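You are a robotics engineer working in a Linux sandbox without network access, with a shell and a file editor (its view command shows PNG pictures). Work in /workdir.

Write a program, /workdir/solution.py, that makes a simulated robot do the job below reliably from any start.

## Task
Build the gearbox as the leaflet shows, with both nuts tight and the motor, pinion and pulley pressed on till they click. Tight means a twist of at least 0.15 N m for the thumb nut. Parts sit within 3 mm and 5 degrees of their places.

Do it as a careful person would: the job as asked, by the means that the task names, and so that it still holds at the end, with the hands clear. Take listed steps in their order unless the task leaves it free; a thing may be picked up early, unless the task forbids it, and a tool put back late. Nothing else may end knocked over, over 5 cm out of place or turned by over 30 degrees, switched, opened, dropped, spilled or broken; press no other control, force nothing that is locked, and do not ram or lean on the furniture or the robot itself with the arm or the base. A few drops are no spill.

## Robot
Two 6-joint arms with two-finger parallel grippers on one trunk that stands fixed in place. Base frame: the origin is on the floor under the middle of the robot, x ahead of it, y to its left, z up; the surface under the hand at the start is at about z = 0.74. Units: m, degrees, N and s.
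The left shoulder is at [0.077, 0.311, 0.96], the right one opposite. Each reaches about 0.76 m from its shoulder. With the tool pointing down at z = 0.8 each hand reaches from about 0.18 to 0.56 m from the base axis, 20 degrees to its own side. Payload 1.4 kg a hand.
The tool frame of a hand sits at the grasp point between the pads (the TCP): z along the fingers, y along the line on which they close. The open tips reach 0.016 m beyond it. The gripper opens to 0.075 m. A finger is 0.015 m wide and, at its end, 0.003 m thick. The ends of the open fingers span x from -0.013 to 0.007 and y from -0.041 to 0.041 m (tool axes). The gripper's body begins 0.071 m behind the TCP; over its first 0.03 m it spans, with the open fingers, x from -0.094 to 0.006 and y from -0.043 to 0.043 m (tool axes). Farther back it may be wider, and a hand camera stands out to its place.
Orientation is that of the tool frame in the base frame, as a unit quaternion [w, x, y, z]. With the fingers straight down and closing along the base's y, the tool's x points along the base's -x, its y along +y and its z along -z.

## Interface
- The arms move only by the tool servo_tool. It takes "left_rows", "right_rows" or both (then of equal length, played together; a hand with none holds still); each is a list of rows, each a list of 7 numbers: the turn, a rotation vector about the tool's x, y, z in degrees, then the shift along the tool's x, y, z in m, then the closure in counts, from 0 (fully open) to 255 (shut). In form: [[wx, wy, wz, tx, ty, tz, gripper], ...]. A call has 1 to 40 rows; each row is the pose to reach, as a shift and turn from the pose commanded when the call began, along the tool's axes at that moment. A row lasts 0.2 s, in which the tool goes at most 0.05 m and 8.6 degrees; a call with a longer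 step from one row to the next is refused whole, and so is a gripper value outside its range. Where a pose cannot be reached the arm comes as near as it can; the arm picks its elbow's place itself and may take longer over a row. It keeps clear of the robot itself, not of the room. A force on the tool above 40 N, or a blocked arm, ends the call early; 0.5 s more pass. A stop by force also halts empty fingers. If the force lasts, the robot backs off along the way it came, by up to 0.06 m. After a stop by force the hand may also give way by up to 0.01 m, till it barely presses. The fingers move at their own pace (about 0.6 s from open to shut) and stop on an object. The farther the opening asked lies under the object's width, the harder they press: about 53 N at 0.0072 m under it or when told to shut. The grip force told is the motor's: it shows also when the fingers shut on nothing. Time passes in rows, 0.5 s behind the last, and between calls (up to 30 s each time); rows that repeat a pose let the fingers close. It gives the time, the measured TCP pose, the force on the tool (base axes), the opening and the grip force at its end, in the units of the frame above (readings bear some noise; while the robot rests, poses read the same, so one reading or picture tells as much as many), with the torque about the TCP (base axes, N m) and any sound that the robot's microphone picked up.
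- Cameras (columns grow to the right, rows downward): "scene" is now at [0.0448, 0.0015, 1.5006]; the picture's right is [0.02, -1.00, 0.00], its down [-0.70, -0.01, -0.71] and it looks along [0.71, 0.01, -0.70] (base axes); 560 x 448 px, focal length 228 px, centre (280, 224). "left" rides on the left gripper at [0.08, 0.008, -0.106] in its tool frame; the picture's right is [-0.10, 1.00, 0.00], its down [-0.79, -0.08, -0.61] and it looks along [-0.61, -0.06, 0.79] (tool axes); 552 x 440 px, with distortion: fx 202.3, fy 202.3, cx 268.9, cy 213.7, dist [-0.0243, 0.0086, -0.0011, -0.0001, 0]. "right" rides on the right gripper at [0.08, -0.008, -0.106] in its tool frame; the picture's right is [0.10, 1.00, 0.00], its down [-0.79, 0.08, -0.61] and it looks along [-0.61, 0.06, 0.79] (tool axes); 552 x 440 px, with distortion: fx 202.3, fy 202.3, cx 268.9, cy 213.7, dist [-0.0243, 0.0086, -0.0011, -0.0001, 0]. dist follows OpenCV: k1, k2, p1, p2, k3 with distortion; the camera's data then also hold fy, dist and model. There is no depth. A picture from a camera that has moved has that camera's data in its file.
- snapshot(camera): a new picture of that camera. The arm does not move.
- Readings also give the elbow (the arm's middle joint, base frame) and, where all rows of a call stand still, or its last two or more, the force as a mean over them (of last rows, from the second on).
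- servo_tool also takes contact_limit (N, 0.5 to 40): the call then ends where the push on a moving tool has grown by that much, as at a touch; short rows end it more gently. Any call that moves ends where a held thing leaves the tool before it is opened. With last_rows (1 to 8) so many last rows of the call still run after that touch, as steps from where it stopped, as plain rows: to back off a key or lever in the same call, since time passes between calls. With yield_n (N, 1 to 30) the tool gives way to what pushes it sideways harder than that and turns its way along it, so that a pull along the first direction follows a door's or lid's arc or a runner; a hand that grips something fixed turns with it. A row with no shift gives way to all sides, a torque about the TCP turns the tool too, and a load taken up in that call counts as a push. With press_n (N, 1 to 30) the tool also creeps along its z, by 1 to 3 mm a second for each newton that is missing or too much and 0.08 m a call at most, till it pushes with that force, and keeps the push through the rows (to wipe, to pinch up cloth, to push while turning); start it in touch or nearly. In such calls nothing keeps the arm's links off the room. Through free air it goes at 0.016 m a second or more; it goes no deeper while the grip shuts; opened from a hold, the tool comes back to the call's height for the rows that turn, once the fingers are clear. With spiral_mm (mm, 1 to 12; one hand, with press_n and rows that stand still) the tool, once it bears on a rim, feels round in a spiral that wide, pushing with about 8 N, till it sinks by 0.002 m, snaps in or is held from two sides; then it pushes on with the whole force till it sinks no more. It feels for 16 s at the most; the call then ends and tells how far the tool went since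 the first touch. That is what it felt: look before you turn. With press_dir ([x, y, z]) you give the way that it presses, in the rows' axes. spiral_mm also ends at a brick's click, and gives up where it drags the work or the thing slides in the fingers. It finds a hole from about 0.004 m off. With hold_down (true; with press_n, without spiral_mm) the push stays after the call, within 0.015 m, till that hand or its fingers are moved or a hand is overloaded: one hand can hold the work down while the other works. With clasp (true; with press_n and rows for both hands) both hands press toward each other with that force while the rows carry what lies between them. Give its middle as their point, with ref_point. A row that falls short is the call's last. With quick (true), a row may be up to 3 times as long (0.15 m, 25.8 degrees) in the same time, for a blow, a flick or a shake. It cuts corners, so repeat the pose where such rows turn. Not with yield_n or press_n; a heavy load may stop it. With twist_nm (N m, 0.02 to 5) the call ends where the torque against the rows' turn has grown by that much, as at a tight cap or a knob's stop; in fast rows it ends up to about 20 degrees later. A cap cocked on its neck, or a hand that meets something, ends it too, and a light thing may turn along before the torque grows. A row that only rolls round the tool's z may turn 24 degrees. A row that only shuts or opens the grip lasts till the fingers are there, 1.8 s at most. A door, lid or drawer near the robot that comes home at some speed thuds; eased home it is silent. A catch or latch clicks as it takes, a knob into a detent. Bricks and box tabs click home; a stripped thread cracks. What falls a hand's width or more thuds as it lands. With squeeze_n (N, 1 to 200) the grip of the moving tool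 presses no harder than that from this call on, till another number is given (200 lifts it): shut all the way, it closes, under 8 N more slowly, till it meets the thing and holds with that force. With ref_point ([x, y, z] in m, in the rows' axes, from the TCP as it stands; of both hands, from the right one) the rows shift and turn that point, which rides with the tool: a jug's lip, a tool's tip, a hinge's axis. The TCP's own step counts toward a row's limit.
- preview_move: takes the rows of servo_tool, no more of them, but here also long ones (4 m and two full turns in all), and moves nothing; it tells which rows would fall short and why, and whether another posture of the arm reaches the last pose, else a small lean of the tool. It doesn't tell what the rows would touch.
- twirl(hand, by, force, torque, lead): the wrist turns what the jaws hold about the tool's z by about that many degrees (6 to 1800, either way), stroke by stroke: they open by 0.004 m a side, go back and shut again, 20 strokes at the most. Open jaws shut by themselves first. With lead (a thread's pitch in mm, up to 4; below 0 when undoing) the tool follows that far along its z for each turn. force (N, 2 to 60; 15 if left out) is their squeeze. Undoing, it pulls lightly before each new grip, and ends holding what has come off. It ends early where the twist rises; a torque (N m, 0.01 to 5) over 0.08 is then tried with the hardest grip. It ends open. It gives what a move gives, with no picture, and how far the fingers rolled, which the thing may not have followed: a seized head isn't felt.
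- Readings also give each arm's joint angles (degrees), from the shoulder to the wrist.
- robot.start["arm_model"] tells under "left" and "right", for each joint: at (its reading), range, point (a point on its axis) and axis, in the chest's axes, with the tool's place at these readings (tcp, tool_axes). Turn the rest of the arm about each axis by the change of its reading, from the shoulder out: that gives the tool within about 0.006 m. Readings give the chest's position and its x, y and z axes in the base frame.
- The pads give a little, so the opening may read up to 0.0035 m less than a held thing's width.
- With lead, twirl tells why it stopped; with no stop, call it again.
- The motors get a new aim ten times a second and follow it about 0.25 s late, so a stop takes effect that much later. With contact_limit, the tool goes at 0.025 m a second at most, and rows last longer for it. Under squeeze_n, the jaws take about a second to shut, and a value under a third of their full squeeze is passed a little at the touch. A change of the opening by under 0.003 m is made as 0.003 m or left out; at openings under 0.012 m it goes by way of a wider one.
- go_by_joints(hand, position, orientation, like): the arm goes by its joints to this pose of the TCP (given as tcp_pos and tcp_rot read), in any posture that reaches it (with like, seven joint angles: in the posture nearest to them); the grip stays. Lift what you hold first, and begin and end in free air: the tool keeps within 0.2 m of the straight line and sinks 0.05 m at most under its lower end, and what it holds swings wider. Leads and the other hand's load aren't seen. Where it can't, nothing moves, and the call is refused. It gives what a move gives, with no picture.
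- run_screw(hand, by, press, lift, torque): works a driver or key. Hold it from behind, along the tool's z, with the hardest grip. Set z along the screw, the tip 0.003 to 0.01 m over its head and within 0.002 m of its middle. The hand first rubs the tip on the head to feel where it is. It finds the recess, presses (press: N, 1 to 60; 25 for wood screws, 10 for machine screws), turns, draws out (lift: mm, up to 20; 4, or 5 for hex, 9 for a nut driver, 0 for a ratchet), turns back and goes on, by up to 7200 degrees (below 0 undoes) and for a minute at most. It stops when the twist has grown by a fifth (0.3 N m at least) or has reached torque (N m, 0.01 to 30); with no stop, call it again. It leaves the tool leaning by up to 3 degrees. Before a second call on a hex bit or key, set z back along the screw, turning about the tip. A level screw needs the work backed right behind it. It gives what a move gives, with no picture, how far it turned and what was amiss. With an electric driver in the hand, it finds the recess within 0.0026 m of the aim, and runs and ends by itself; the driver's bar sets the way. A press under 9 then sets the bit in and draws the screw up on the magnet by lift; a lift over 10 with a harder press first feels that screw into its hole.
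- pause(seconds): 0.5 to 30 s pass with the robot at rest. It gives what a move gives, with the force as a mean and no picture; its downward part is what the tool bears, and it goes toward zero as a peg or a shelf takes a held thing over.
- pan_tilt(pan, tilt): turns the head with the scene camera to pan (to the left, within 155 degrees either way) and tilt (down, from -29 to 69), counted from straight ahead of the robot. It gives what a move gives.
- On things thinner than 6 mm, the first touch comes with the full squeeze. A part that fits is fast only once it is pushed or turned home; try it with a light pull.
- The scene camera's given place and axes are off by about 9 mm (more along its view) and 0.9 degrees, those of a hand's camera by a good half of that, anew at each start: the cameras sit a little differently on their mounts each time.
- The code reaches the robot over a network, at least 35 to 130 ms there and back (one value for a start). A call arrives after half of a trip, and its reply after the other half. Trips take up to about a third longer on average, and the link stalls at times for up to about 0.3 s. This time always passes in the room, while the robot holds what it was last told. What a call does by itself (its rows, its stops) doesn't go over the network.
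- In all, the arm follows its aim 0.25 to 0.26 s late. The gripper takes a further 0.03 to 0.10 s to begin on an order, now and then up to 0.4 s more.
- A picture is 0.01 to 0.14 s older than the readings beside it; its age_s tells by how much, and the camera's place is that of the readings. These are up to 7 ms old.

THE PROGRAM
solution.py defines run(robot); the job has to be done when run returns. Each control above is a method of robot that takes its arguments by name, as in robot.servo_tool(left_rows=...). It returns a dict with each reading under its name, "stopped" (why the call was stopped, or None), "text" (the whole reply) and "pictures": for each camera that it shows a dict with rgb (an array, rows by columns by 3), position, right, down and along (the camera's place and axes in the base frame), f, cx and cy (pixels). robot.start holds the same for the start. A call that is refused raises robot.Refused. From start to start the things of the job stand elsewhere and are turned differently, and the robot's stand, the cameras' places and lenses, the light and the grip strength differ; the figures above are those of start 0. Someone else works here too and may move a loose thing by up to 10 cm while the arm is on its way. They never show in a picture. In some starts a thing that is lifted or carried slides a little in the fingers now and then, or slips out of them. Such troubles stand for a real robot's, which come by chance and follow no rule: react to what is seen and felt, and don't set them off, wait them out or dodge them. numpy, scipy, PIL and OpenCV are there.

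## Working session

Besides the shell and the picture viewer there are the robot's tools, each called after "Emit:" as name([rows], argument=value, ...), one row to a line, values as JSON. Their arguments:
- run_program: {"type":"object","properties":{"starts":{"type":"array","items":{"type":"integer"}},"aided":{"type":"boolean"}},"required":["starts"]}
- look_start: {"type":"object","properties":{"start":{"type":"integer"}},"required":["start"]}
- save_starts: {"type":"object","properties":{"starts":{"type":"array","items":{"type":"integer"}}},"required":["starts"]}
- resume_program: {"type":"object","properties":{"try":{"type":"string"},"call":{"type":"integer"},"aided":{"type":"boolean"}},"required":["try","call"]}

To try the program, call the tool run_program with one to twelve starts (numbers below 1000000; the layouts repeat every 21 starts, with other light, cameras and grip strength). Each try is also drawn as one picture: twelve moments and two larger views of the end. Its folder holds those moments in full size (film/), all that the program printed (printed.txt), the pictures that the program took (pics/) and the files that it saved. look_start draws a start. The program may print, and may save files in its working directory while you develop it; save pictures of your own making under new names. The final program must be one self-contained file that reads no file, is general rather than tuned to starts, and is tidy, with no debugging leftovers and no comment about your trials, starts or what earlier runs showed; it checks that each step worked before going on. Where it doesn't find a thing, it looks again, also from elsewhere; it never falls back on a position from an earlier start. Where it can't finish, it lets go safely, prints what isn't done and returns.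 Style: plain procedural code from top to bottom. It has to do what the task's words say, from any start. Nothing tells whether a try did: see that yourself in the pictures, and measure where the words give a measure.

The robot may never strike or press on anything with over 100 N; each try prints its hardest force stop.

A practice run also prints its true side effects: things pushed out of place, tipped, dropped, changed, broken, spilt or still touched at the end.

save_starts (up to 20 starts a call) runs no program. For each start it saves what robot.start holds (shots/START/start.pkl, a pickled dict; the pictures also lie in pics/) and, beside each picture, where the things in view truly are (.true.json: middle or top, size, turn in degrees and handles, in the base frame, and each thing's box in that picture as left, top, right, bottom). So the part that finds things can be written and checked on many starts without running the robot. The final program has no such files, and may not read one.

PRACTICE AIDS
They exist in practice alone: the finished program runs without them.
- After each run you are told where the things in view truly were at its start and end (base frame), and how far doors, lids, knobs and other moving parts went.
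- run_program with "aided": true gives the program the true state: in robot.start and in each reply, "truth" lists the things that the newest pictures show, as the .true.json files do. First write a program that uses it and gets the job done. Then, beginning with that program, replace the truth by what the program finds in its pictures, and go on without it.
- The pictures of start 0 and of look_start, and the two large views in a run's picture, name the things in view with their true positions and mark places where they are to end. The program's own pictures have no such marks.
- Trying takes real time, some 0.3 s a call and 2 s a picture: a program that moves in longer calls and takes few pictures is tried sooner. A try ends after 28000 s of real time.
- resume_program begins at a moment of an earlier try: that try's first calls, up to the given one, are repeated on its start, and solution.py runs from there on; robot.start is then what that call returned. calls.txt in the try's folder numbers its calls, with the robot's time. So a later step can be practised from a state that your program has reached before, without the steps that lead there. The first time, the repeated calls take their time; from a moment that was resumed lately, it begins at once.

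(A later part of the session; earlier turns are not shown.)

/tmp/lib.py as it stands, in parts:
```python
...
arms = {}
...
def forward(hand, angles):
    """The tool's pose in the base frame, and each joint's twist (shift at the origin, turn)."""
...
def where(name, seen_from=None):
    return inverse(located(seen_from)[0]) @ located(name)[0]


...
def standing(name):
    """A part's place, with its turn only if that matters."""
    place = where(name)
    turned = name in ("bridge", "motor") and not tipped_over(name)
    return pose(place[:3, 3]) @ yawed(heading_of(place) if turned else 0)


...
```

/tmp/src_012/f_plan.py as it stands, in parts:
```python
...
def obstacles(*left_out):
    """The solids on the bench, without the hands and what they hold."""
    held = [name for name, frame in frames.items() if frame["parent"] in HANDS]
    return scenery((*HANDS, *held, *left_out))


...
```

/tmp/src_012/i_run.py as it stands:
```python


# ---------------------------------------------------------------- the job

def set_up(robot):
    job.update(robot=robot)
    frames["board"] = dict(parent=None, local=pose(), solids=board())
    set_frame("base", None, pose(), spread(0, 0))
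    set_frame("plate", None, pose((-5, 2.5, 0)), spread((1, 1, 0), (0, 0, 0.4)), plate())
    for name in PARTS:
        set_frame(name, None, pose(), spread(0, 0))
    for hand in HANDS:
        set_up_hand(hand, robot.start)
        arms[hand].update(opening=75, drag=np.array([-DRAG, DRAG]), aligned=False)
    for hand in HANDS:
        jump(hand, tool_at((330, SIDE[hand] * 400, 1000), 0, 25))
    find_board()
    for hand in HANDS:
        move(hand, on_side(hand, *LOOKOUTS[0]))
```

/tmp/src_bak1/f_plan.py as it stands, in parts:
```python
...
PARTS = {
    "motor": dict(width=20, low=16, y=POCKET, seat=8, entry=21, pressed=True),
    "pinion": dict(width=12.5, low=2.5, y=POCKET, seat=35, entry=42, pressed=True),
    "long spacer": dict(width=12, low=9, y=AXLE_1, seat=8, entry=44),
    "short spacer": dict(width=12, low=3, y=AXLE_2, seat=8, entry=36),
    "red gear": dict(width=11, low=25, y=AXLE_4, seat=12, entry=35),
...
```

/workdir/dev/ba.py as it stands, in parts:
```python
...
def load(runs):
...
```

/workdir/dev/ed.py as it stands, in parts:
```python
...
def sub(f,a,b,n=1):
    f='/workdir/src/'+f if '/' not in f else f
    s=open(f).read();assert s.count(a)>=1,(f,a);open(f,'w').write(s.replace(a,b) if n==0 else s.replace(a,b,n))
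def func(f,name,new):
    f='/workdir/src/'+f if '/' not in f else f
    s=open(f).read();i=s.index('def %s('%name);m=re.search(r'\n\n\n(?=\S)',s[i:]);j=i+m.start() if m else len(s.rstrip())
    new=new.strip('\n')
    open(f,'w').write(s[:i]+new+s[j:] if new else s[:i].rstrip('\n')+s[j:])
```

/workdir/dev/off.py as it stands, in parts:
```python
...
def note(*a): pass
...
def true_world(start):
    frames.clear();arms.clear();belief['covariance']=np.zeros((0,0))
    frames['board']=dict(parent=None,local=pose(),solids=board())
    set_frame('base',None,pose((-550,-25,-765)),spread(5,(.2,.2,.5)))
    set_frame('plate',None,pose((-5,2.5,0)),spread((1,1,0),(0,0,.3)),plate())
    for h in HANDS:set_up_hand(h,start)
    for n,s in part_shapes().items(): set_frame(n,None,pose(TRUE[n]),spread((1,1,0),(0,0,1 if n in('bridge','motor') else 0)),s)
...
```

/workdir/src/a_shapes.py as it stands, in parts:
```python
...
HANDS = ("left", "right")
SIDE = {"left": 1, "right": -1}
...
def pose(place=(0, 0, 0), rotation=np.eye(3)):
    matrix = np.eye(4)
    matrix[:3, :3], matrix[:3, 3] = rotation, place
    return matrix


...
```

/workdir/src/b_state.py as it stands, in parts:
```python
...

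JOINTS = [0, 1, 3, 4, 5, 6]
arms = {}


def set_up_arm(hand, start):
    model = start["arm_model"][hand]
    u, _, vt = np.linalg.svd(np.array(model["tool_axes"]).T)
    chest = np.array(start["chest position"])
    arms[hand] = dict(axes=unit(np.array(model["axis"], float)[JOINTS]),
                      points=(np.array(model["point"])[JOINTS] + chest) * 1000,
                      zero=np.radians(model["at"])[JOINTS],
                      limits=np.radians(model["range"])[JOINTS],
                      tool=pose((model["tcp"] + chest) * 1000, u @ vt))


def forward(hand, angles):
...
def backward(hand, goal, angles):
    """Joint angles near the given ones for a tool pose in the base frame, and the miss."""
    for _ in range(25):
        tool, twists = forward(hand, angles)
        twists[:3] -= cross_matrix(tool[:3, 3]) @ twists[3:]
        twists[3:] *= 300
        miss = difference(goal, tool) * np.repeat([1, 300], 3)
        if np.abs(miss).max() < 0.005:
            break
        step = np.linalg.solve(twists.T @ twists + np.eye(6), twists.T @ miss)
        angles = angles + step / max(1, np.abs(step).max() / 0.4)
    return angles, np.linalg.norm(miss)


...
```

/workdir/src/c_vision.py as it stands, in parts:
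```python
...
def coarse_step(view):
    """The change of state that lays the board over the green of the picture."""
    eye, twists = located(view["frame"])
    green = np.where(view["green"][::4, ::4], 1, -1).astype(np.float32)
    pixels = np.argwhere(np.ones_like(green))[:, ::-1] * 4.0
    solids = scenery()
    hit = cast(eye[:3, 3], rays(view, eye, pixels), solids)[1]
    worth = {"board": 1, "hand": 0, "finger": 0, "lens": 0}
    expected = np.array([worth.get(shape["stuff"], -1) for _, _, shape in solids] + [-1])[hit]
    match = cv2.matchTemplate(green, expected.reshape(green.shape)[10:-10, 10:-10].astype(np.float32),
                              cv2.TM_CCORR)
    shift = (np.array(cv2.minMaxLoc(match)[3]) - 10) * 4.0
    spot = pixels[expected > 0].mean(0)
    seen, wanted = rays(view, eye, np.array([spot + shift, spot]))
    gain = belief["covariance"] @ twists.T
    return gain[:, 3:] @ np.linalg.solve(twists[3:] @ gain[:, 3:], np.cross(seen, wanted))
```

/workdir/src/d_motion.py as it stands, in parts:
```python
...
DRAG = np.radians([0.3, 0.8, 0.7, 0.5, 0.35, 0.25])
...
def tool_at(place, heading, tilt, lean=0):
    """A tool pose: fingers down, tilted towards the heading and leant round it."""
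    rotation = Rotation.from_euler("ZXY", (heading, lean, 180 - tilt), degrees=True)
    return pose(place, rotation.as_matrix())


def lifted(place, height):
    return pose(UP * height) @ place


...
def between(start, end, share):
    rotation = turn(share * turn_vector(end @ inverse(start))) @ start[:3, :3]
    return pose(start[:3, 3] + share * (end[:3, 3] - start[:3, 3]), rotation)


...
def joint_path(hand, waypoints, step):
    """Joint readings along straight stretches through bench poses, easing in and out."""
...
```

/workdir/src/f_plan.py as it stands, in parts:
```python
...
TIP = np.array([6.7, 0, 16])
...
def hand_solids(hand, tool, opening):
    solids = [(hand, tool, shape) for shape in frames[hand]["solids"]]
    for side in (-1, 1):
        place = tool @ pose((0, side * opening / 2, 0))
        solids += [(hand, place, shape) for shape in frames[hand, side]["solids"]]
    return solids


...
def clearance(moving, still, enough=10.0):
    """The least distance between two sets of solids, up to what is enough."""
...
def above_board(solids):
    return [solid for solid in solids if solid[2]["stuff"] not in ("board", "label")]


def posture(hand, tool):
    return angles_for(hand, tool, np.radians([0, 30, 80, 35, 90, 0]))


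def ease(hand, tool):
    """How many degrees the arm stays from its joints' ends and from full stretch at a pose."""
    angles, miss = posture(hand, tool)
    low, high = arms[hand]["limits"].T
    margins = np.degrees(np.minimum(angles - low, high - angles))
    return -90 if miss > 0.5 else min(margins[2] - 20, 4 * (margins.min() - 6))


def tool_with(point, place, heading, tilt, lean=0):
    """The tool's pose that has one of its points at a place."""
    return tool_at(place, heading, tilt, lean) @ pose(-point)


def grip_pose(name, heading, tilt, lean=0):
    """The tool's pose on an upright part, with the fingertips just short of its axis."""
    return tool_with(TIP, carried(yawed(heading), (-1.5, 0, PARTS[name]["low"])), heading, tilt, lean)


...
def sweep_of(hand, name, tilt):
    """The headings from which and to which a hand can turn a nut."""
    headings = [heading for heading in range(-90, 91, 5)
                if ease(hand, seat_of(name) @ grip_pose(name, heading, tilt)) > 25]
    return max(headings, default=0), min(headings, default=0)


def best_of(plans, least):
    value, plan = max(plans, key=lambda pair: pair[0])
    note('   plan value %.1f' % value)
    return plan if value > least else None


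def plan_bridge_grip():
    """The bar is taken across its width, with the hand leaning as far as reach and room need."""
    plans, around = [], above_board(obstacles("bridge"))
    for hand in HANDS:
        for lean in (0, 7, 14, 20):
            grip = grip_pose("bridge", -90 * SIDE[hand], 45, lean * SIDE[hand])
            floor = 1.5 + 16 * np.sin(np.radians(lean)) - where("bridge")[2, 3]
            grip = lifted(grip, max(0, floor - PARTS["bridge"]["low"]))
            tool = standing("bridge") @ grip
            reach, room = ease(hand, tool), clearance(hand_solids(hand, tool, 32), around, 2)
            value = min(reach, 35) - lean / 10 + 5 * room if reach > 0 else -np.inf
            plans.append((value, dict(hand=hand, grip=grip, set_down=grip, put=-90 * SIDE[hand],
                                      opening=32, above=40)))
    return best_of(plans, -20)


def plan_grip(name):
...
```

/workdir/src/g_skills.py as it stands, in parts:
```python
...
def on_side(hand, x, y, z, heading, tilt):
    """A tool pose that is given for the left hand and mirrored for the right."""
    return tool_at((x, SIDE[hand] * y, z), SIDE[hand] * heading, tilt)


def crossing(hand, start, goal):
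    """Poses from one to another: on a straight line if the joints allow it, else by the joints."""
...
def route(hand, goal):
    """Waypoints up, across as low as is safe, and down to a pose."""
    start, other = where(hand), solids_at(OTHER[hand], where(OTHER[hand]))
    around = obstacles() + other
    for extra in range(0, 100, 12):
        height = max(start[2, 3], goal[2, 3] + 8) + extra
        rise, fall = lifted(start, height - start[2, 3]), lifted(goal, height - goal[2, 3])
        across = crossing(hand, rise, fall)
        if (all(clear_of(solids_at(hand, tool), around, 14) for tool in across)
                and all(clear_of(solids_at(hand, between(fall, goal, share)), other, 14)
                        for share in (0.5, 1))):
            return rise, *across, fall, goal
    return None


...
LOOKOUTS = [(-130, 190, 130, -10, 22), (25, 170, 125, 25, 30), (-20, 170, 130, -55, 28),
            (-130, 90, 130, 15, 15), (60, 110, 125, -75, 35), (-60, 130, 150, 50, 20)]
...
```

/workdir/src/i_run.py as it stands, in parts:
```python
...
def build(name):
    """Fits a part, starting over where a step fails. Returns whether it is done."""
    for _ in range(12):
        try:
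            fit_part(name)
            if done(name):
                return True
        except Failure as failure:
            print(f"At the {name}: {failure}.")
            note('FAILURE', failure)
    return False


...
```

```bash
cd /workdir; cat dev/hooks.py dev/common.py dev/x7.py; cat dev/mock.py; cat dev/ed.py
```

```text
# ---- development logging
import pickle as _pk, time as _tm, traceback as _tb
np.set_printoptions(precision=2,suppress=True,linewidth=220)
_LOG=[];_TXT=open('dev.txt','w',buffering=1)
_T0=_tm.perf_counter();_W={}
def note(*a): print('[%d %.0f %.0f]'%(len(_LOG),job.get('reply',{}).get('clock',0),_tm.perf_counter()-_T0),*a,file=_TXT)
class _Spy:
    def __init__(s,robot): s.r=robot;s.start=robot.start;s.Refused=robot.Refused;s.f=open('log.pkl','wb');s.add('start',{},robot.start)
    def add(s,n,k,r):
        r=dict(r)
        if n!='start' and 'pictures' in r: r['pictures']={c:{a:b for a,b in p.items() if a!='rgb'} for c,p in r['pictures'].items()}
        _LOG.append(n);_pk.dump((n,k,r,{h:arms[h].get('aim') for h in arms}),s.f);s.f.flush()
        if 'truth' in r: job['truth']=r['truth']
    def __getattr__(s,n):
        def f(**k):
            t=_tm.perf_counter();r=getattr(s.r,n)(**k);t=_tm.perf_counter()-t;_W[n]=_W.get(n,0)+t;s.add(n,k,dict(r,wall=t))
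            if r.get('heard'): note('HEARD',r['heard'])
            if r.get('stopped') or 'reach' in r.get('text',''): note('STOP',r.get('stopped'),[l for l in r['text'].split('\n') if 'reach' in l])
            return r
        return f
TRUE={'blue gear':(-85,245,0),'white gear':(-3,245,0),'yellow gear':(79,245,0),'motor':(-95,165,0),'pinion':(-35,165,8),'long spacer':(25,165,0),'short spacer':(85,165,0),'bridge':(100,2.5,10),
 'first nut':(-95,-170,0),'second nut':(-35,-170,0),'first sleeve':(25,-170,0),'second sleeve':(85,-170,0),'red gear':(-85,-245,0),'pulley':(10,-245,0)}
TN={'blue gear':'blue double gear','white gear':'white double gear','yellow gear':'yellow double gear','motor':'gearbox motor','pinion':'pinion gear','bridge':'bridge bar','first nut':'thumb nut','second nut':'thumb nut','first sleeve':'pillar sleeve','second sleeve':'pillar sleeve','red gear':'red output gear','pulley':'output pulley'}
def truth(name):
    c=carried(where(name),(0,0,height_of(name)/2))
    ts=[(np.array(t['centre'])*1000-(550,25,765),t['tilt'],t['yaw']) for t in job.get('truth',[]) if t['name']==TN.get(name,name)]
    if not ts: return ''
    t=min(ts,key=lambda t:np.linalg.norm(t[0]-c))
    return 'err %s tilt %s yaw %s'%(c-t[0],t[1],t[2])
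def lean_of(name): return np.degrees(where(name)[:2,2])
def note_status(tag,h,name):
    r=job['reply'];note('   '+tag,offset_of(name),'F',r[h+'_ft_force'],'M',r[h+'_moment'],'lead',np.degrees(arms[h]['aim']-arms[h]['angles']),'gap %.1f'%arms[h]['gap'],r[h+'_finger_force'])
def note_held(h,name,seen):
    note('   held',seen,offset_of(name),'tilt',lean_of(name),'yaw %.1f'%heading_of(where(name)),'in hand',frames[name]['local'][:3,3],'%.1f'%np.degrees(np.arctan2(-frames[name]['local'][0,2],-frames[name]['local'][2,2])),truth(name))
def note_misses(h,v):
    bad=[(n,*np.round(agreement([v],n),2).tolist()) for n in PARTS if frames[n]['solids'] and agreement([v],n)[1]>=12 and agreement([v],n)[0]<.35]
    if bad: note('      unseen',h,bad)
def check_survey():
    for n in PARTS:
        ts=[TRUE[m] for m in TRUE if m==n or ('nut' in n and 'nut' in m) or ('sleeve' in n and 'sleeve' in m)]
        e=min(np.linalg.norm(where(n)[:3,3]-t) for t in ts)
        if e>5 or not frames[n]['solids']: note('SURVEY OFF',n,e)
def which_start(robot):
    p=np.array(robot.start['left_tcp_pos']+robot.start['right_tcp_pos'])
    d=np.abs(np.array(STARTS)-p).max(1);return int(d.argmin()) if d.min()<.002 else -1
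STARTS=[[0.2649, 0.4615, 0.9813, 0.2963, -0.1529, 1.0037], [0.2627, 0.4589, 1.0257, 0.2643, -0.4631, 0.9826], [0.2643, 0.4625, 0.9799, 0.2629, -0.4659, 0.9803], [0.2638, 0.4624, 0.9794, 0.2624, -0.4654, 0.9837], [0.2626, 0.4612, 0.9801, 0.2928, -0.1595, 0.9818], [0.2647, 0.4627, 1.0117, 0.2638, -0.4642, 1.0111], [0.2644, 0.4621, 0.9793, 0.2602, -0.4634, 0.9796], [0.2623, 0.4608, 0.9791, 0.2627, -0.4664, 0.9795], [0.2637, 0.4619, 0.9798, 0.2631, -0.4657, 0.9807], [0.2639, 0.4624, 0.9799, 0.2627, -0.4655, 0.9789], [0.2635, 0.4616, 0.9805, 0.2623, -0.466, 0.9804], [0.2633, 0.4613, 0.9796, 0.2622, -0.4653, 1.0071], [0.2648, 0.4631, 1.0139, 0.2625, -0.4663, 0.9808], [0.2637, 0.4621, 0.9787, 0.2609, -0.4628, 1.032], [0.262, 0.4596, 1.0054, 0.263, -0.4657, 0.9835], [0.2623, 0.4599, 1.0062, 0.2605, -0.4639, 0.979], [0.2641, 0.4628, 0.9802, 0.2601, -0.4622, 1.011], [0.2642, 0.4622, 0.9801, 0.2626, -0.466, 0.9796], [0.2625, 0.4598, 1.0216, 0.2622, -0.4651, 0.9835], [0.2625, 0.4598, 1.0264, 0.2635, -0.4647, 0.9805]]
_run=run
def run(robot):
    k=which_start(robot);robot=_Spy(robot);note('start',k)
    try: _run(robot)
    except Exception: note(_tb.format_exc());raise
    note(_W)
# mock.py START [trouble ...] : runs /workdir/solution.py on a crude kinematic stand-in, to catch errors in the logic
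import os,sys
os.environ['SRC']='a-f'
import numpy as np,pickle,glob,cv2,time
from PIL import Image
src=''.join(open(f).read() for f in sorted(glob.glob('/workdir/src/[a-f]_*.py')));exec(src)
exec(open('/workdir/dev/common.py').read().split('def truth')[0])
k=int(sys.argv[1]);TR=sys.argv[2:];rng=np.random.default_rng(k)
start=pickle.load(open(f'/workdir/shots/{k}/start.pkl','rb'));B=pose((-550,-25,-765))
P={n:pose(TRUE[n])@yawed(90*(n=='motor')) for n in TRUE};PL=pose((-5,2.5,0));held={};clicked=set()
A={}
for h in HANDS:
    set_up_arm(h,start);q=backward(h,read_pose(h,start),np.radians(start[h+'_joint angles'])[JOINTS])[0]
    m=inverse(read_pose(h,start))@camera_pose(start['pictures'][h])
    A[h]=dict(q=q,aim=q.copy(),err=np.radians(rng.normal(0,1.3,6)),gap=75.,mount=m,tm=m@pose(rng.normal(0,2,3),turn(np.radians(rng.normal(0,.3,3)))))
def tool(h): return B@forward(h,A[h]['q']+A[h]['err'])[0]
def seatp(n): return PL@pose((0,PARTS[n]['y'],PARTS[n]['seat']))
def pin_of(n):
    return seatp(n) if 'nut' not in n and 'sleeve' not in n else min((seatp(m) for m in PARTS if m[-3:]==n[-3:]),key=lambda s:np.linalg.norm(s[:2,3]-P[n][:2,3]))
def rgb(stuff,top):
    a,b,l=COLOURS.get(stuff,COLOURS['finger'])[top];v=np.exp([a,0,b]);v=v/v.mean()*115*np.exp(l);return np.clip(v-12,0,255)
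def render(pic,eye):
    v=dict(focal=np.array([pic['f'],pic.get('fy',pic['f'])]),centre=np.array([pic['cx'],pic['cy']]),lens=np.array(pic.get('dist',np.zeros(5)),float))
    sol=[('b',pose(),s) for s in BO]+[('p',PL,s) for s in PLS]+[(n,P[n],s) for n in P for s in SHAPES[n]]
    for h in HANDS:
        T=tool(h);sol+=[(h,T,s) for s in PALM[h]]+[(h,T@pose((0,sd*A[h]['gap']/2,0)),s) for sd in(-1,1) for s in FI[sd]]
    H,W=pic['rgb'].shape[:2];key=(H,W,pic['f'])
    if key not in RAYS: RAYS[key]=rays(v,pose(),np.argwhere(np.ones((H,W)))[:,::-1]*1.)
    d,hit,nor=cast(eye[:3,3],RAYS[key]@eye[:3,:3].T,sol)
    tab=np.array([[rgb(s['stuff'],t) for t in(0,1)] for _,_,s in sol]+[[rgb('room',0)]*2])
    im=tab[hit,(nor[:,2]>.7)*1].reshape(H,W,3)
    return np.clip(cv2.GaussianBlur(im,(0,0),.7)+rng.normal(0,1.5,im.shape),0,255).astype(np.uint8)
RAYS={};BO=board();PLS=plate();PALM={h:palm(SIDE[h]) for h in HANDS};FI={s:finger(s) for s in(-1,1)}
S=dict(clock=0,heard=None,on={},z={})
def drop(n,lying=False):
    s=pin_of(n)
    if S['on'].get(n):
        z=S['z'].get(n,s[2,3]) if 'nut' in n else s[2,3] if n in clicked or not PARTS[n].get('pressed') else P[n][2,3]
        P[n]=pose((*s[:2,3],z))@yawed(heading_of(P[n]));return
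    R=P[n][:3,:3];yaw=heading_of(P[n])
    rest=pose(rotation=turn((np.radians(RESTS[n][1]),0,0))) if n!='bridge' and (lying or R[2,2]<.9) else pose()
    if R[2,2]<.9: yaw=np.degrees(np.arctan2(R[0,2],-R[1,2]))
    if R[2,2]<-.9 and n not in('motor','red gear'): rest=pose(rotation=turn((np.pi,0,0)))
    if R[2,2]<-.9 and n in EITHER_WAY: rest=pose()
    x,y=P[n][:2,3];g=8 if abs(x+5)<35 and abs(y-2.5)<107 else 10 if n=='bridge' and abs(x-100)<14 else 0
    P[n]=pose((x,y,g-carried(rest,corners_of(n))[:,2].min()))@yawed(yaw)@rest
def step(h,goal,closure):
    a=A[h];a['aim']=backward(h,goal,a['aim'])[0]
    lo,hi=arms[h]['limits'].T
    if ((a['aim']<lo)|(a['aim']>hi)).any(): print('MOCK limit',h,np.degrees(a['aim']).round(),'at %.0f'%S['clock'])
    a['q']=np.clip(a['q'],a['aim']-DRAG,a['aim']+DRAG);want=75*(1-closure/255);stop=None
    if h in held:
        n,loc=held[h];T=tool(h)@loc;s=pin_of(n);off=T[:3,3]-s[:3,3];ent=PARTS[n]['entry'];fix=np.zeros(3)
        if T[2,3]>ent+.2: S['on'][n]=False
        if T[2,3]<ent and np.hypot(*off[:2])<.8: S['on'][n]=True
        if S['on'].get(n):
            fix[:2]=-off[:2];floor=s[2,3]
            if PARTS[n].get('pressed') and n not in clicked:
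                if T[2,3]<floor-2.5: clicked.add(n);S['heard']='snap'
                else: floor+=3
            if 'nut' in n:
                dy=(heading_of(T)-heading_of(P[n])+180)%360-180
                z=S['z'].get(n,ent-5.5)+dy/360*3;S['mz']=S.get('mz',0)+.1 if z<s[2,3] and dy<-.5 else S.get('mz',0)
                S['z'][n]=floor=np.clip(z,s[2,3],ent-5.5);fix[2]=floor-T[2,3] if T[2,3]<ent-4.5 else 0
            else: fix[2]=max(0,floor-T[2,3])
        elif np.hypot(*off[:2])<6: fix[2]=max(0,ent-T[2,3])
        else: fix[2]=max(0,-carried(T,corners_of(n))[:,2].min())
        for it in range(3 if fix.any() else 0):
            tw=forward(h,a['q']+a['err'])[1];now=(tool(h)@loc)[:3,3]
            if not it: tgt=now+fix
            J=(tw[:3]-cross_matrix(now+(550,25,765))@tw[3:])[fix!=0];W=np.diag(1/STIFFNESS)
            a['q']=a['q']+W@J.T@np.linalg.solve(J@W@J.T,(tgt-now)[fix!=0])
        P[n]=tool(h)@loc
        far=np.linalg.norm(P[n][:2,3]-S['from'][:2])
        for t in list(TR):
            kind,who=t.split(':')[:2]
            if who==n and far>30 and kind in('slide','drop','topple','flip'):
                TR.remove(t);print('MOCK',t)
                if kind=='slide': held[h]=n,pose((2,0,3),turn((0,.14,0)))@loc
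                else:
                    del held[h];a['gap']=0;stop='the held thing left the tool'
                    if kind=='flip': P[n]=P[n]@pose(rotation=turn((np.pi,0,0)))
                    if len(t.split(':'))>2: x,y,yaw=eval(t.split(':')[2]);P[n]=pose((x,y,0))@yawed(yaw)@(pose(rotation=turn((np.pi,0,0))) if kind=='flip' else pose())
                    drop(n,kind=='topple')
        if h in held and want>a['gap']+1: del held[h];drop(n);S['mz']=0
    if h not in held:
        T=tool(h)
        if want<a['gap']:
            for n in P:
                c=carried(inverse(T)@P[n],np.vstack([s['ribs'] for s in SHAPES[n]]+[np.linspace(s['corners'],s['corners']*(1,1,0)+UP*s['middle'][2],4).reshape(-1,3) for s in SHAPES[n]]))
                m=(c[:,2]<16)&(c[:,2]>-6)&(c[:,0]<7)&(c[:,0]>-4.3-(16-c[:,2])*.9)&(abs(c[:,1])<a['gap']/2+1)
                if m.sum()>1 and np.ptp(c[m,1])>max(want,4):
                    loc=inverse(T)@P[n];loc[1,3]-=(c[m,1].max()+c[m,1].min())/2;held[h]=n,loc;a['gap']=np.ptp(c[m,1])-1.5;S['from']=P[n][:3,3].copy();break
        if h not in held: a['gap']=want
        for t in list(TR):
            kind,who=t.split(':')[:2]
            if kind=='move' and np.linalg.norm(T[:3,3]-P[who][:3,3])<70:
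                TR.remove(t);print('MOCK',t);x,y,yaw=eval(t.split(':')[2]);P[who]=pose((x,y,0))@yawed(yaw);drop(who)
    # collisions of the hand
    T=tool(h);hs=[(h,T,s) for s in PALM[h]]+[(h,T@pose((0,sd*(a['gap']/2+1),0)),s) for sd in(-1,1) for s in FI[sd]]
    if T[2,3]<110:
        rest=[('b',pose(),s) for s in BO]+[('p',PL,s) for s in PLS]+[(n,P[n],s) for n in P for s in SHAPES[n] if n!=held.get(h,[0])[0]]
        c=clearance(hs,rest,0)
        if c<-.7 and S['clock']>S.get('hit',0)+5: S['hit']=S['clock'];print('MOCK hit %s %.1f'%(h,c),{x[0] for x in rest if clearance(hs,[x],0)<-.7},'at %.0f'%S['clock'])
    return stop
def reply(stop=None,pics={}):
    r=dict(clock=S['clock'],stopped=stop,text='',pictures=pics)
    if S['heard']: r['heard']=S['heard'];S['heard']=None
    for h in HANDS:
        T=forward(h,A[h]['q'])[0]
        r.update({h+'_tcp_pos':(T[:3,3]/1000).tolist(),h+'_tcp_rot':np.roll(Rotation.from_matrix(T[:3,:3]).as_quat(),1).tolist(),h+'_ft_force':[0,0,0],h+'_moment':[0,0,S.get('mz',0)],h+'_finger_gap':A[h]['gap']/1000,h+'_finger_force':0,h+'_joint angles':np.degrees(np.insert(A[h]['q'],2,0)).tolist()})
    if pics: r['truth']=[dict(name=TN.get(n,n),centre=((carried(P[n],(0,0,height_of(n)/2))+(550,25,765))/1000).tolist(),tilt=round(np.degrees(np.arccos(min(1,P[n][2,2])))),yaw=round(heading_of(P[n]))) for n in P]
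    return r
class R:
    class Refused(Exception):pass
    start=start
    def pan_tilt(s,**k): return reply()
    def pause(s,**k): return reply()
    def go_by_joints(s,hand,position,orientation,like):
        a=A[hand];a['aim']=np.radians(like)[JOINTS];step(hand,forward(hand,a['aim'])[0],255*(1-a['gap']/75)+30*(hand in held));S['clock']+=2;return reply()
    def servo_tool(s,**k):
        stop=None;c0={h:forward(h,A[h]['aim'])[0] for h in HANDS}
        rows={h:k[h+'_rows'] for h in HANDS if h+'_rows' in k};n=len(list(rows.values())[0]);assert 1<=n<=40
        for i in range(n):
            for h in rows:
                w=rows[h][i];g=c0[h]@pose(np.array(w[3:6])*1000,turn(np.radians(w[:3])));assert 0<=w[6]<=255
                u=rows[h][i-1] if i else [0]*7;assert row_count(pose(np.array(u[3:6])*1000,turn(np.radians(u[:3]))),inverse(c0[h])@g,50,8.6)<=(3 if k.get('quick') else 1)
                stop=stop or step(h,g,w[6])
            S['clock']+=.2
            if stop: break
        S['clock']+=.5;return reply(stop)
    def snapshot(s,camera):
        pic=dict(start['pictures'][camera])
        if camera=='scene': eye=B@camera_pose(pic)
        else:
            T=forward(camera,A[camera]['q'])[0]@A[camera]['mount'];eye=tool(camera)@A[camera]['tm']
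            pic.update(position=(T[:3,3]/1000).tolist(),right=T[:3,0].tolist(),down=T[:3,1].tolist(),along=T[:3,2].tolist())
        pic['rgb']=render(pic,eye);Image.fromarray(pic['rgb']).save('last_%s.png'%camera);return reply(None,{camera:pic})
os.makedirs(f'/tmp/mock{k}',exist_ok=True);os.chdir(f'/tmp/mock{k}')
G={'__name__':'x'};exec(compile(open('/workdir/solution.py').read(),'/workdir/solution.py','exec'),G)
t=time.time();G['run'](R());print('clock %.0f real %.0f'%(S['clock'],time.time()-t))
for n in P: print(n,(P[n][:3,3]-pin_of(n)[:3,3]).round(1),end='; ')
import re
def sub(f,a,b,n=1):
    f='/workdir/src/'+f if '/' not in f else f
    s=open(f).read();assert s.count(a)>=1,(f,a);open(f,'w').write(s.replace(a,b) if n==0 else s.replace(a,b,n))
def func(f,name,new):
    f='/workdir/src/'+f if '/' not in f else f
    s=open(f).read();i=s.index('def %s('%name);m=re.search(r'\n\n\n(?=\S)',s[i:]);j=i+m.start() if m else len(s.rstrip())
    new=new.strip('\n')
    open(f,'w').write(s[:i]+new+s[j:] if new else s[:i].rstrip('\n')+s[j:])
```

```bash
cd /workdir; grep -n "bridge\|FAIL\|watch\|look failed" /tmp/mock1/dev.txt | tail -30 | cut -c1-220; echo; grep -n "bridge\|FAIL\|watch\|look failed" /tmp/mock2/dev.txt | tail -20 | cut -c1-220; python3 - <<'E'
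import pickle,numpy as np
s=pickle.load(open('shots/1/start.pkl','rb'))
print(s['arm_model']['left']['range'], s['arm_model']['left']['at'])
print(s['arm_model']['right']['range'], s['arm_model']['right']['at'])
E
```

```text
120:[157 208 96] FAILURE the yellow gear has slipped out
142:[197 295 126]    watch (array([-140.17,  -95.82,   50.01]), np.float64(-35.0))
146:[203 304 128]    watch (array([-140.17,  -95.82,   50.01]), np.float64(-35.0))
156:[218 321 138]    watch (array([-140.18,  -69.83,   58.01]), np.float64(-35.0))
160:[226 332 141]    watch (array([-140.18,  -69.83,   58.01]), np.float64(-35.0))
170:[239 344 149]    watch (array([-11.57, 238.78,  77.71]), np.float64(-5.0))
175:[247 358 152]    watch (array([-11.57, 238.78,  77.71]), np.float64(-5.0))
185:[260 372 161]    watch (array([-36.45,  50.45,  77.71]), np.float64(5.0))
189:[268 384 164]    watch (array([-36.45,  50.45,  77.71]), np.float64(5.0))
198:[280 394 170] ===== bridge left tilt 48 -89.99999999999999 -90 True
199:[281 401 170]    watch (array([  42.97, -178.17,   77.99]), np.float64(15.000000000000002))
204:[290 412 174] FAILURE the bridge has slipped out
205:[302 435 184]    seek bridge [('0.50', 0, [62.0, 5.0, 3.0]), ('-0.37', 0, [-9.0, -1.0, 53.0])]
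206:[309 454 190]    seek bridge [('0.57', 0, [62.0, 5.0, 3.0]), ('-0.60', 0, [-4.0, -3.0, 51.0])]
207:[309 454 192]    try bridge 0.57 1.00 tip 0 yaw 1 [60.96  6.03  2.55] err [-0.04  0.03  0.03] tilt 0 yaw 1
208:[309 454 192] inspect bridge 7 True [60.96  6.03  2.55] tip 0 yaw 1 err [-0.04  0.03  0.03] tilt 0 yaw 1
210:[309 454 192] ===== bridge left tilt 47 -90.0 -90 True
211:[311 467 192]    watch (array([  42.99, -178.16,   77.98]), np.float64(15.000000000000002))
218:[317 475 196] FAILURE the fingers missed the bridge
222:[327 495 205]    seek bridge [('0.50', 0, [62.0, 6.0, 3.0]), ('-0.37', 0, [-10.0, 0.0, 53.0])]
225:[334 514 213]    seek bridge [('0.57', 0, [62.0, 6.0, 3.0]), ('-0.59', 0, [-5.0, 3.0, 51.0])]
226:[334 514 214]    try bridge 0.57 1.00 tip 0 yaw 1 [60.98  5.98  2.54] err [-0.02 -0.02  0.02] tilt 0 yaw 1
227:[334 514 214] inspect bridge 7 True [60.98  5.98  2.54] tip 0 yaw 1 err [-0.02 -0.02  0.02] tilt 0 yaw 1
229:[334 514 214] ===== bridge left tilt 47 -90.0 -90 True
230:[336 528 215]    watch (array([  42.99, -178.16,   77.98]), np.float64(15.000000000000002))
231:[338 533 216]    look failed right 0.02 (np.float64(0.0), 0) [ 0.  0. -0.] 0.0021586217078697445
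232:[340 533 216]    look failed right 0.02 (np.float64(0.0), 0) [ 0.  0. -0.] 0.002319791756391282
233:[342 533 217]    look failed right 0.5 (np.float64(0.0), 0) [ 0.  0. -0.] 0.0009147617542293684
247:    go_and_watch(OTHER[hand])
249:  File "/workdir/solution.py", line 1605, in go_and_watch

211:[294 422 174]       unseen left [('bridge', 0.19, 211.0)]
212:[294 422 174]    refit ('left',) bridge 0.19 211 [  0.18 212.  ] [-0.19 -0.09  0.  ]
213:[294 422 174] FAILURE the bridge is not where it was
214:[302 439 183]    seek bridge [('0.49', 0, [-100.0, 2.0, 3.0])]
215:[310 464 191]    seek bridge [('0.59', 0, [-100.0, 0.0, 3.0])]
216:[310 464 192]    try bridge 0.59 1.00 tip 0 yaw 8 [-99.98  -0.02   2.49] err [ 0.02 -0.02 -0.03] tilt 0 yaw 8
217:[310 464 192] inspect bridge 7 True [-99.98  -0.02   2.49] tip 0 yaw 8 err [ 0.02 -0.02 -0.03] tilt 0 yaw 8
219:[310 464 192] ===== bridge left tilt 45 -89.99999999999999 -90 True
220:[311 469 192]    watch (array([ -43.37, -183.98,  109.58]), np.float64(-35.0))
224:[320 482 197]    watch (array([ -43.37, -183.98,  109.58]), np.float64(-35.0))
225:[321 482 198]       unseen left [('blue gear', 0.06, 15.0), ('yellow gear', 0.0, 15.0), ('white gear', 0.03, 23.0), ('bridge', 0.13, 215.0)]
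226:[322 482 198]       unseen right [('bridge', 0.0, 63.0)]
227:[322 482 199]    refit ('left', 'right') bridge 0.09 278 [  0.93 313.  ] [ 4.34 -0.02  1.92]
234:[332 491 203] LEFT bridge 1 [-0.   -0.12 -0.05] [0.16 0.01] fast False err [-0.02 -0.13 -0.05] tilt 0 yaw 0
237:[334 499 207]    watch (array([-60.86, -36.42,  79.58]), np.float64(-15.000000000000002))
241:[340 508 209]    watch (array([-60.86, -36.42,  79.58]), np.float64(-15.000000000000002))
264:[384 590 225]    watch (array([-36.32,  49.71, 107.24]), np.float64(5.0))
268:[392 602 228]    watch (array([-36.32,  49.71, 107.24]), np.float64(5.0))
295:[444 688 243]    watch (array([-128.69,   42.82,   75.24]), np.float64(22.000000000000007))
299:[452 701 246]    watch (array([-128.69,   42.82,   75.24]), np.float64(22.000000000000007))
[[-148.0, 173.0], [-88.0, 118.0], [0.0, 0.0], [2.0, 175.0], [-88.0, 88.0], [2.0, 178.0], [-118.0, 118.0]] [-32.6, 5.14, 0.0, 88.81, 85.75, 90.3, -32.61]
[[-148.0, 173.0], [-88.0, 118.0], [0.0, 0.0], [2.0, 175.0], [-88.0, 88.0], [2.0, 178.0], [-118.0, 118.0]] [-33.53, 4.98, 0.0, 98.72, 75.81, 89.55, -33.32]
```

```bash
cd /workdir; cat dev/off.py | head -40; cat dev/s7.py
```

```text
# offline helpers
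import sys,pickle,glob,json,time,os
from PIL import Image
def load_src(names='abc'):
    src=''.join(open(f).read() for f in sorted(glob.glob('/workdir/src/[%s]_*.py'%names)))
    open('/tmp/lib.py','w').write(src)
    exec(compile(src,'/tmp/lib.py','exec'),globals())
def note(*a): pass
def note_misses(*a): pass
load_src(os.environ.get('SRC','a-g'))
np.set_printoptions(precision=2,suppress=True,linewidth=200)
TRUE={'blue gear':(-85,245,0),'white gear':(-3,245,0),'yellow gear':(79,245,0),'motor':(-95,165,0),'pinion':(-35,165,8),'long spacer':(25,165,0),'short spacer':(85,165,0),'bridge':(100,2.5,10),
 'first nut':(-95,-170,0),'second nut':(-35,-170,0),'first sleeve':(25,-170,0),'second sleeve':(85,-170,0),'red gear':(-85,-245,0),'pulley':(10,-245,0)}
def draw(view,edges,k=3,crop=None):
    im=cv2.resize((np.clip(view['light'],0,1)**(1/2.2)*255).astype(np.uint8),None,fx=k,fy=k,interpolation=cv2.INTER_CUBIC)
    eye=where(view['frame']);pl=[where(n) for n in frames]
    X=np.array([carried(pl[f],l) for f,l in zip(edges['frame'],edges['local'])]).reshape(-1,3)
    for p,r in zip(project(view,eye,X),edges.get('miss',np.zeros(len(X)))):
        col=(0,255,255) if abs(r)<.4 else (255,255,0) if abs(r)<1 else (255,0,0)
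        cv2.circle(im,tuple(np.round(((p+.5)*k-.5)*16).astype(int)),12,col,-1,cv2.LINE_AA,4)
    if 'scene' not in view['frame']: im=im[::-1,::-1]
    if crop: im=im[crop[1]*k:crop[3]*k,crop[0]*k:crop[2]*k]
    return im
def save(ims,cols=1,name='/tmp/a.png'):
    h=max(i.shape[0] for i in ims);w=max(i.shape[1] for i in ims)
    W=np.zeros((h*((len(ims)+cols-1)//cols),w*cols,3),np.uint8)
    for k,i in enumerate(ims): W[k//cols*h:k//cols*h+i.shape[0],k%cols*w:k%cols*w+i.shape[1]]=i
    Image.fromarray(W).save(name)
def true_world(start):
    frames.clear();arms.clear();belief['covariance']=np.zeros((0,0))
    frames['board']=dict(parent=None,local=pose(),solids=board())
    set_frame('base',None,pose((-550,-25,-765)),spread(5,(.2,.2,.5)))
    set_frame('plate',None,pose((-5,2.5,0)),spread((1,1,0),(0,0,.3)),plate())
    for h in HANDS:set_up_hand(h,start)
    for n,s in part_shapes().items(): set_frame(n,None,pose(TRUE[n]),spread((1,1,0),(0,0,1 if n in('bridge','motor') else 0)),s)
def read_log(run):
    L=[];f=open(glob.glob(f'/workdir/runs/{run}/log.pkl')[0],'rb')
    while True:
        try:L.append(pickle.load(f))
        except EOFError:return L
import os;os.environ['SRC']='a-i'
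from off import *
start=pickle.load(open('/workdir/shots/1/start.pkl','rb'));true_world(start)
print(np.degrees(arms['left']['limits']).round().tolist())
for spot in ((-100,0),(-100,100),(-100,220),(-120,-60),(0,200),(60,130)):
    print(spot,'  tilt:',*['%4d'%t for t in (-55,-45,-35,-25,0,25,45,55,65)])
    for hd in range(-150,181,30):
        row=[ease('left',tool_with(PAD,(*spot,15),hd,t)) for t in (-55,-45,-35,-25,0,25,45,55,65)]
        if max(row)>5: print('   heading %5d  '%hd,*['%4d'%e if e>0 else '   .' for e in row])
```

```bash
cd /workdir/dev; cat > s8.py <<'E'
import os;os.environ['SRC']='a-i'
from off import *
start=pickle.load(open('/workdir/shots/1/start.pkl','rb'));true_world(start)
for q3 in range(0,30,3):
    T,tw=forward('left',np.radians([0,30,q3,0,90,0]));a=arms['left']
    print(q3,np.linalg.norm(T[:3,3]-a['points'][1]).round(1),np.linalg.det(tw).round(0),end=' | ')
print()
for h in HANDS: arms[h].update(opening=75,drag=np.array([-DRAG,DRAG]))
arms['left']['angles']=posture('left',on_side('left',-170,330,140,-25,25))[0]
goal=tool_at((43,-178,78),15,42)
for z in range(0,100,12): print(z,ease('right',lifted(goal,z)).round(0) if not isinstance(ease('right',lifted(goal,z)),int) else -90,np.degrees(posture('right',lifted(goal,z))[0]).round())
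for s in (on_side('right',*LOOKOUTS[0]),on_side('right',*LOOKOUTS[1]),on_side('right',*LOOKOUTS[2])):
    arms['right']['angles']=posture('right',s)[0]
    w=route('right',goal);p=joint_path('right',w,30)
    print(len(w),len(p),np.degrees(p[-1]).round(),np.degrees(posture('right',goal)[0]).round())
E
python3 s8.py
```

```text
0 751.1 -4108491.0 | 3 751.2 -3421921.0 | 6 750.9 -2614188.0 | 9 750.1 -1689844.0 | 12 748.9 -654691.0 | 15 747.1 484277.0 | 18 744.9 1718932.0 | 21 742.3 3040096.0 | 24 739.2 4437625.0 | 27 735.6 5900509.0 | 
0 65.0 [15. 42. 87.  9. 90.  0.]
12 64.0 [15. 41. 86. 12. 90.  0.]
24 63.0 [15. 40. 85. 14. 90.  0.]
36 61.0 [15. 39. 83. 16. 90.  0.]
48 60.0 [15. 38. 82. 18. 90.  0.]
60 58.0 [15. 37. 80. 21. 90.  0.]
72 56.0 [15. 37. 78. 23. 90.  0.]
84 54.0 [15. 36. 76. 25. 90.  0.]
96 52.0 [15. 36. 74. 28. 90.  0.]
10 15 [15. 42. 87.  9. 90.  0.] [15. 42. 87.  9. 90.  0.]
11 16 [15. 42. 87.  9. 90.  0.] [15. 42. 87.  9. 90.  0.]
11 16 [15. 42. 87.  9. 90.  0.] [15. 42. 87.  9. 90.  0.]
```

```bash
cd /workdir/dev; python3 - <<'E'
from ed import *
sub('b_state.py','''        angles = angles + step / max(1, np.abs(step).max() / 0.4)
''','''        angles = angles + step / max(1, np.abs(step).max() / 0.4)
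        angles[ELBOW] = max(angles[ELBOW], STRETCHED)
''')
sub('b_state.py','''JOINTS = [0, 1, 3, 4, 5, 6]
''','''JOINTS = [0, 1, 3, 4, 5, 6]
ELBOW, STRETCHED = 2, np.radians(16)
''')
sub('b_state.py','''                      tool=pose((model["tcp"] + chest) * 1000, u @ vt))
''','''                      tool=pose((model["tcp"] + chest) * 1000, u @ vt))
    arms[hand]["limits"][ELBOW, 0] = STRETCHED + 0.02
''')
sub('f_plan.py','min(margins[2] - 20, 4','min(margins[ELBOW] - 5, 4')
sub('g_skills.py','return rise, *across, fall, goal','return *across, goal')
sub('g_skills.py','''        rise, fall = lifted(start, height - start[2, 3]), lifted(goal, height - goal[2, 3])
        across = crossing(hand, rise, fall)
''','''        across = crossing(hand, lifted(start, height - start[2, 3]), lifted(goal, height - goal[2, 3]))
''')
sub('g_skills.py','between(fall, goal, share)','between(across[-1], goal, share)')
sub('c_vision.py','spot = pixels[expected > 0].mean(0)','spot = pixels[expected == expected.max()].mean(0)')
E
cat > s8.py <<'E'
import os;os.environ['SRC']='a-i'
from off import *
start=pickle.load(open('/workdir/shots/1/start.pkl','rb'));true_world(start)
for tilt in (30,45,60):
  for lean in (0,7,14):
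    for off in (0,40,80):
        print(tilt,lean,off,[int(ease('left',pose((x,2.5+off,0))@grip_pose('bridge',-90,tilt,lean)@pose())) for x in range(50,131,10)])
E
python3 s8.py
```

```text
30 0 0 [-90, -90, -90, -90, -90, -90, -90, -90, -90]
30 0 40 [-90, -90, -90, -90, -90, -90, -90, -90, -90]
30 0 80 [-90, -90, -90, -90, -90, -90, -90, -90, -90]
30 7 0 [-90, -90, -90, -90, -90, -90, -90, -90, -90]
30 7 40 [9, -90, -90, -90, -90, -90, -90, -90, -90]
30 7 80 [19, 8, -90, -90, -90, -90, -90, -90, -90]
30 14 0 [25, 16, 4, -90, -90, -90, -90, -90, -90]
30 14 40 [34, 27, 20, 9, -90, -90, -90, -90, -90]
30 14 80 [40, 34, 28, 20, 9, -90, -90, -90, -90]
45 0 0 [-90, -90, -90, -90, -90, -90, -90, -90, -90]
45 0 40 [-90, -90, -90, -90, -90, -90, -90, -90, -90]
45 0 80 [-90, -90, -90, -90, -90, -90, -90, -90, -90]
45 7 0 [19, 8, -90, -90, -90, -90, -90, -90, -90]
45 7 40 [26, 17, 4, -90, -90, -90, -90, -90, -90]
45 7 80 [29, 21, 11, -90, -90, -90, -90, -90, -90]
45 14 0 [38, 32, 25, 17, 4, -90, -90, -90, -90]
45 14 40 [42, 37, 31, 24, 15, -7, -90, -90, -90]
45 14 80 [45, 40, 34, 27, 19, 8, -90, -90, -90]
60 0 0 [11, -90, -90, -90, -90, -90, -90, -90, -90]
60 0 40 [13, -90, -90, -90, -90, -90, -90, -90, -90]
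60 0 80 [10, -90, -90, -90, -90, -90, -90, -90, -90]
60 7 0 [31, 24, 15, -8, -90, -90, -90, -90, -90]
60 7 40 [33, 26, 17, 4, -90, -90, -90, -90, -90]
60 7 80 [32, 24, 15, -5, -90, -90, -90, -90, -90]
60 14 0 [44, 38, 33, 26, 17, 4, -90, -90, -90]
60 14 40 [45, 40, 35, 28, 20, 9, -90, -90, -90]
60 14 80 [45, 40, 34, 27, 19, 8, -90, -90, -90]
```

```bash
cd /workdir/dev; python3 - <<'E'
from ed import *
func('f_plan.py','plan_bridge_grip','''
def plan_bridge_grip():
    """The bar is taken across its width, with the hand leaning as far as reach and room need."""
    plans, around = [], above_board(obstacles("bridge"))
    for hand in HANDS:
        for lean in (0, 5, 10, 14, 20):
            uneven = 11 * np.sin(np.radians(lean))
            low = max(PARTS["bridge"]["low"], 0.4 + uneven - where("bridge")[2, 3])
            grip = tool_with(TIP, (0, 0, low), -90 * SIDE[hand], 45, lean * SIDE[hand])
            tool = standing("bridge") @ grip
            reach, room = ease(hand, tool), clearance(hand_solids(hand, tool, 32), around, 2)
            value = min(reach, 35) - lean / 10 + 5 * room if reach > 0 and low + uneven < 4.4 else -np.inf
            plans.append((value, dict(hand=hand, grip=grip, set_down=grip, put=-90 * SIDE[hand],
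                                      opening=32, above=40)))
    return best_of(plans, -20)
''')
sub('f_plan.py','''def grip_pose(name, heading, tilt, lean=0):''','''def grip_pose(name, heading, tilt):''')
sub('f_plan.py','''heading, tilt, lean)


def worth''','''heading, tilt)


def worth''')
sub('i_run.py','''        except Failure as failure:
            print(f"At the {name}: {failure}.")
            note('FAILURE', failure)''','''        except (Failure, ValueError) as failure:
            print(f"At the {name}: {failure}.")
            note('FAILURE', failure, '' if isinstance(failure, Failure) else _tb.format_exc())''')
E
grep -n "grip_pose(" ../src/*.py | cut -c1-160; cd ..; sh dev/build.sh x7; export OMP_NUM_THREADS=1; (timeout 560 python3 -u dev/mock.py 1 'drop:bridge:(61,6,0)' 'topple:yellow gear' > /tmp/m1.txt 2>&1 & timeout 560 python3 -u dev/mock.py 2 'move:bridge:(-100,0,8)' > /tmp/m2.txt 2>&1; wait); cut -c1-400 /tmp/m1.txt /tmp/m2.txt
```

```text
../src/f_plan.py:72:def grip_pose(name, heading, tilt):
../src/f_plan.py:90:                if ease(hand, seat_of(name) @ grip_pose(name, heading, tilt)) > 25]
../src/f_plan.py:128:            at_start, fetch = max((worth(hand, here @ grip_pose(name, heading, tilt), part["width"] + 16, around),
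../src/f_plan.py:130:            at_seat, put = max((worth(hand, seat_of(name) @ grip_pose(name, heading, tilt), part["width"] + 5, around),
../src/f_plan.py:135:            plans.append((value, dict(hand=hand, grip=grip_pose(name, fetch, tilt), put=put, tilt=tilt,
../src/f_plan.py:136:                                      set_down=grip_pose(name, put, tilt), opening=part["width"] + 16,
../src/h_parts.py:251:        swing(hand, name, standing(name) @ grip_pose(name, end, tilt), start)
1989 solution.py
MOCK topple:yellow gear
At the yellow gear: the yellow gear has slipped out.
MOCK drop:bridge:(61,6,0)
At the bridge: the bridge has slipped out.
MOCK hit left -0.7 {'b'} at 518
The gearbox is built.
clock 753 real 274
blue gear [0. 0. 0.]; white gear [0. 0. 0.]; yellow gear [0. 0. 0.]; motor [0. 0. 0.]; pinion [0. 0. 0.]; long spacer [0. 0. 0.]; short spacer [0. 0. 0.]; bridge [0. 0. 0.]; first nut [0. 0. 0.]; second nut [0. 0. 0.]; first sleeve [0. 0. 0.]; second sleeve [0. 0. 0.]; red gear [0. 0. 0.]; pulley [0. 0. 0.]; 
MOCK move:bridge:(-100,0,8)
At the bridge: the bridge is not where it was.
The gearbox is built.
clock 569 real 221
blue gear [0. 0. 0.]; white gear [0. 0. 0.]; yellow gear [0. 0. 0.]; motor [0. 0. 0.]; pinion [0. 0. 0.]; long spacer [0. 0. 0.]; short spacer [0. 0. 0.]; bridge [0. 0. 0.]; first nut [0. 0. 0.]; second nut [0. 0. 0.]; first sleeve [0. 0. 0.]; second sleeve [0. 0. 0.]; red gear [0. 0. 0.]; pulley [0. 0. 0.]; 
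```

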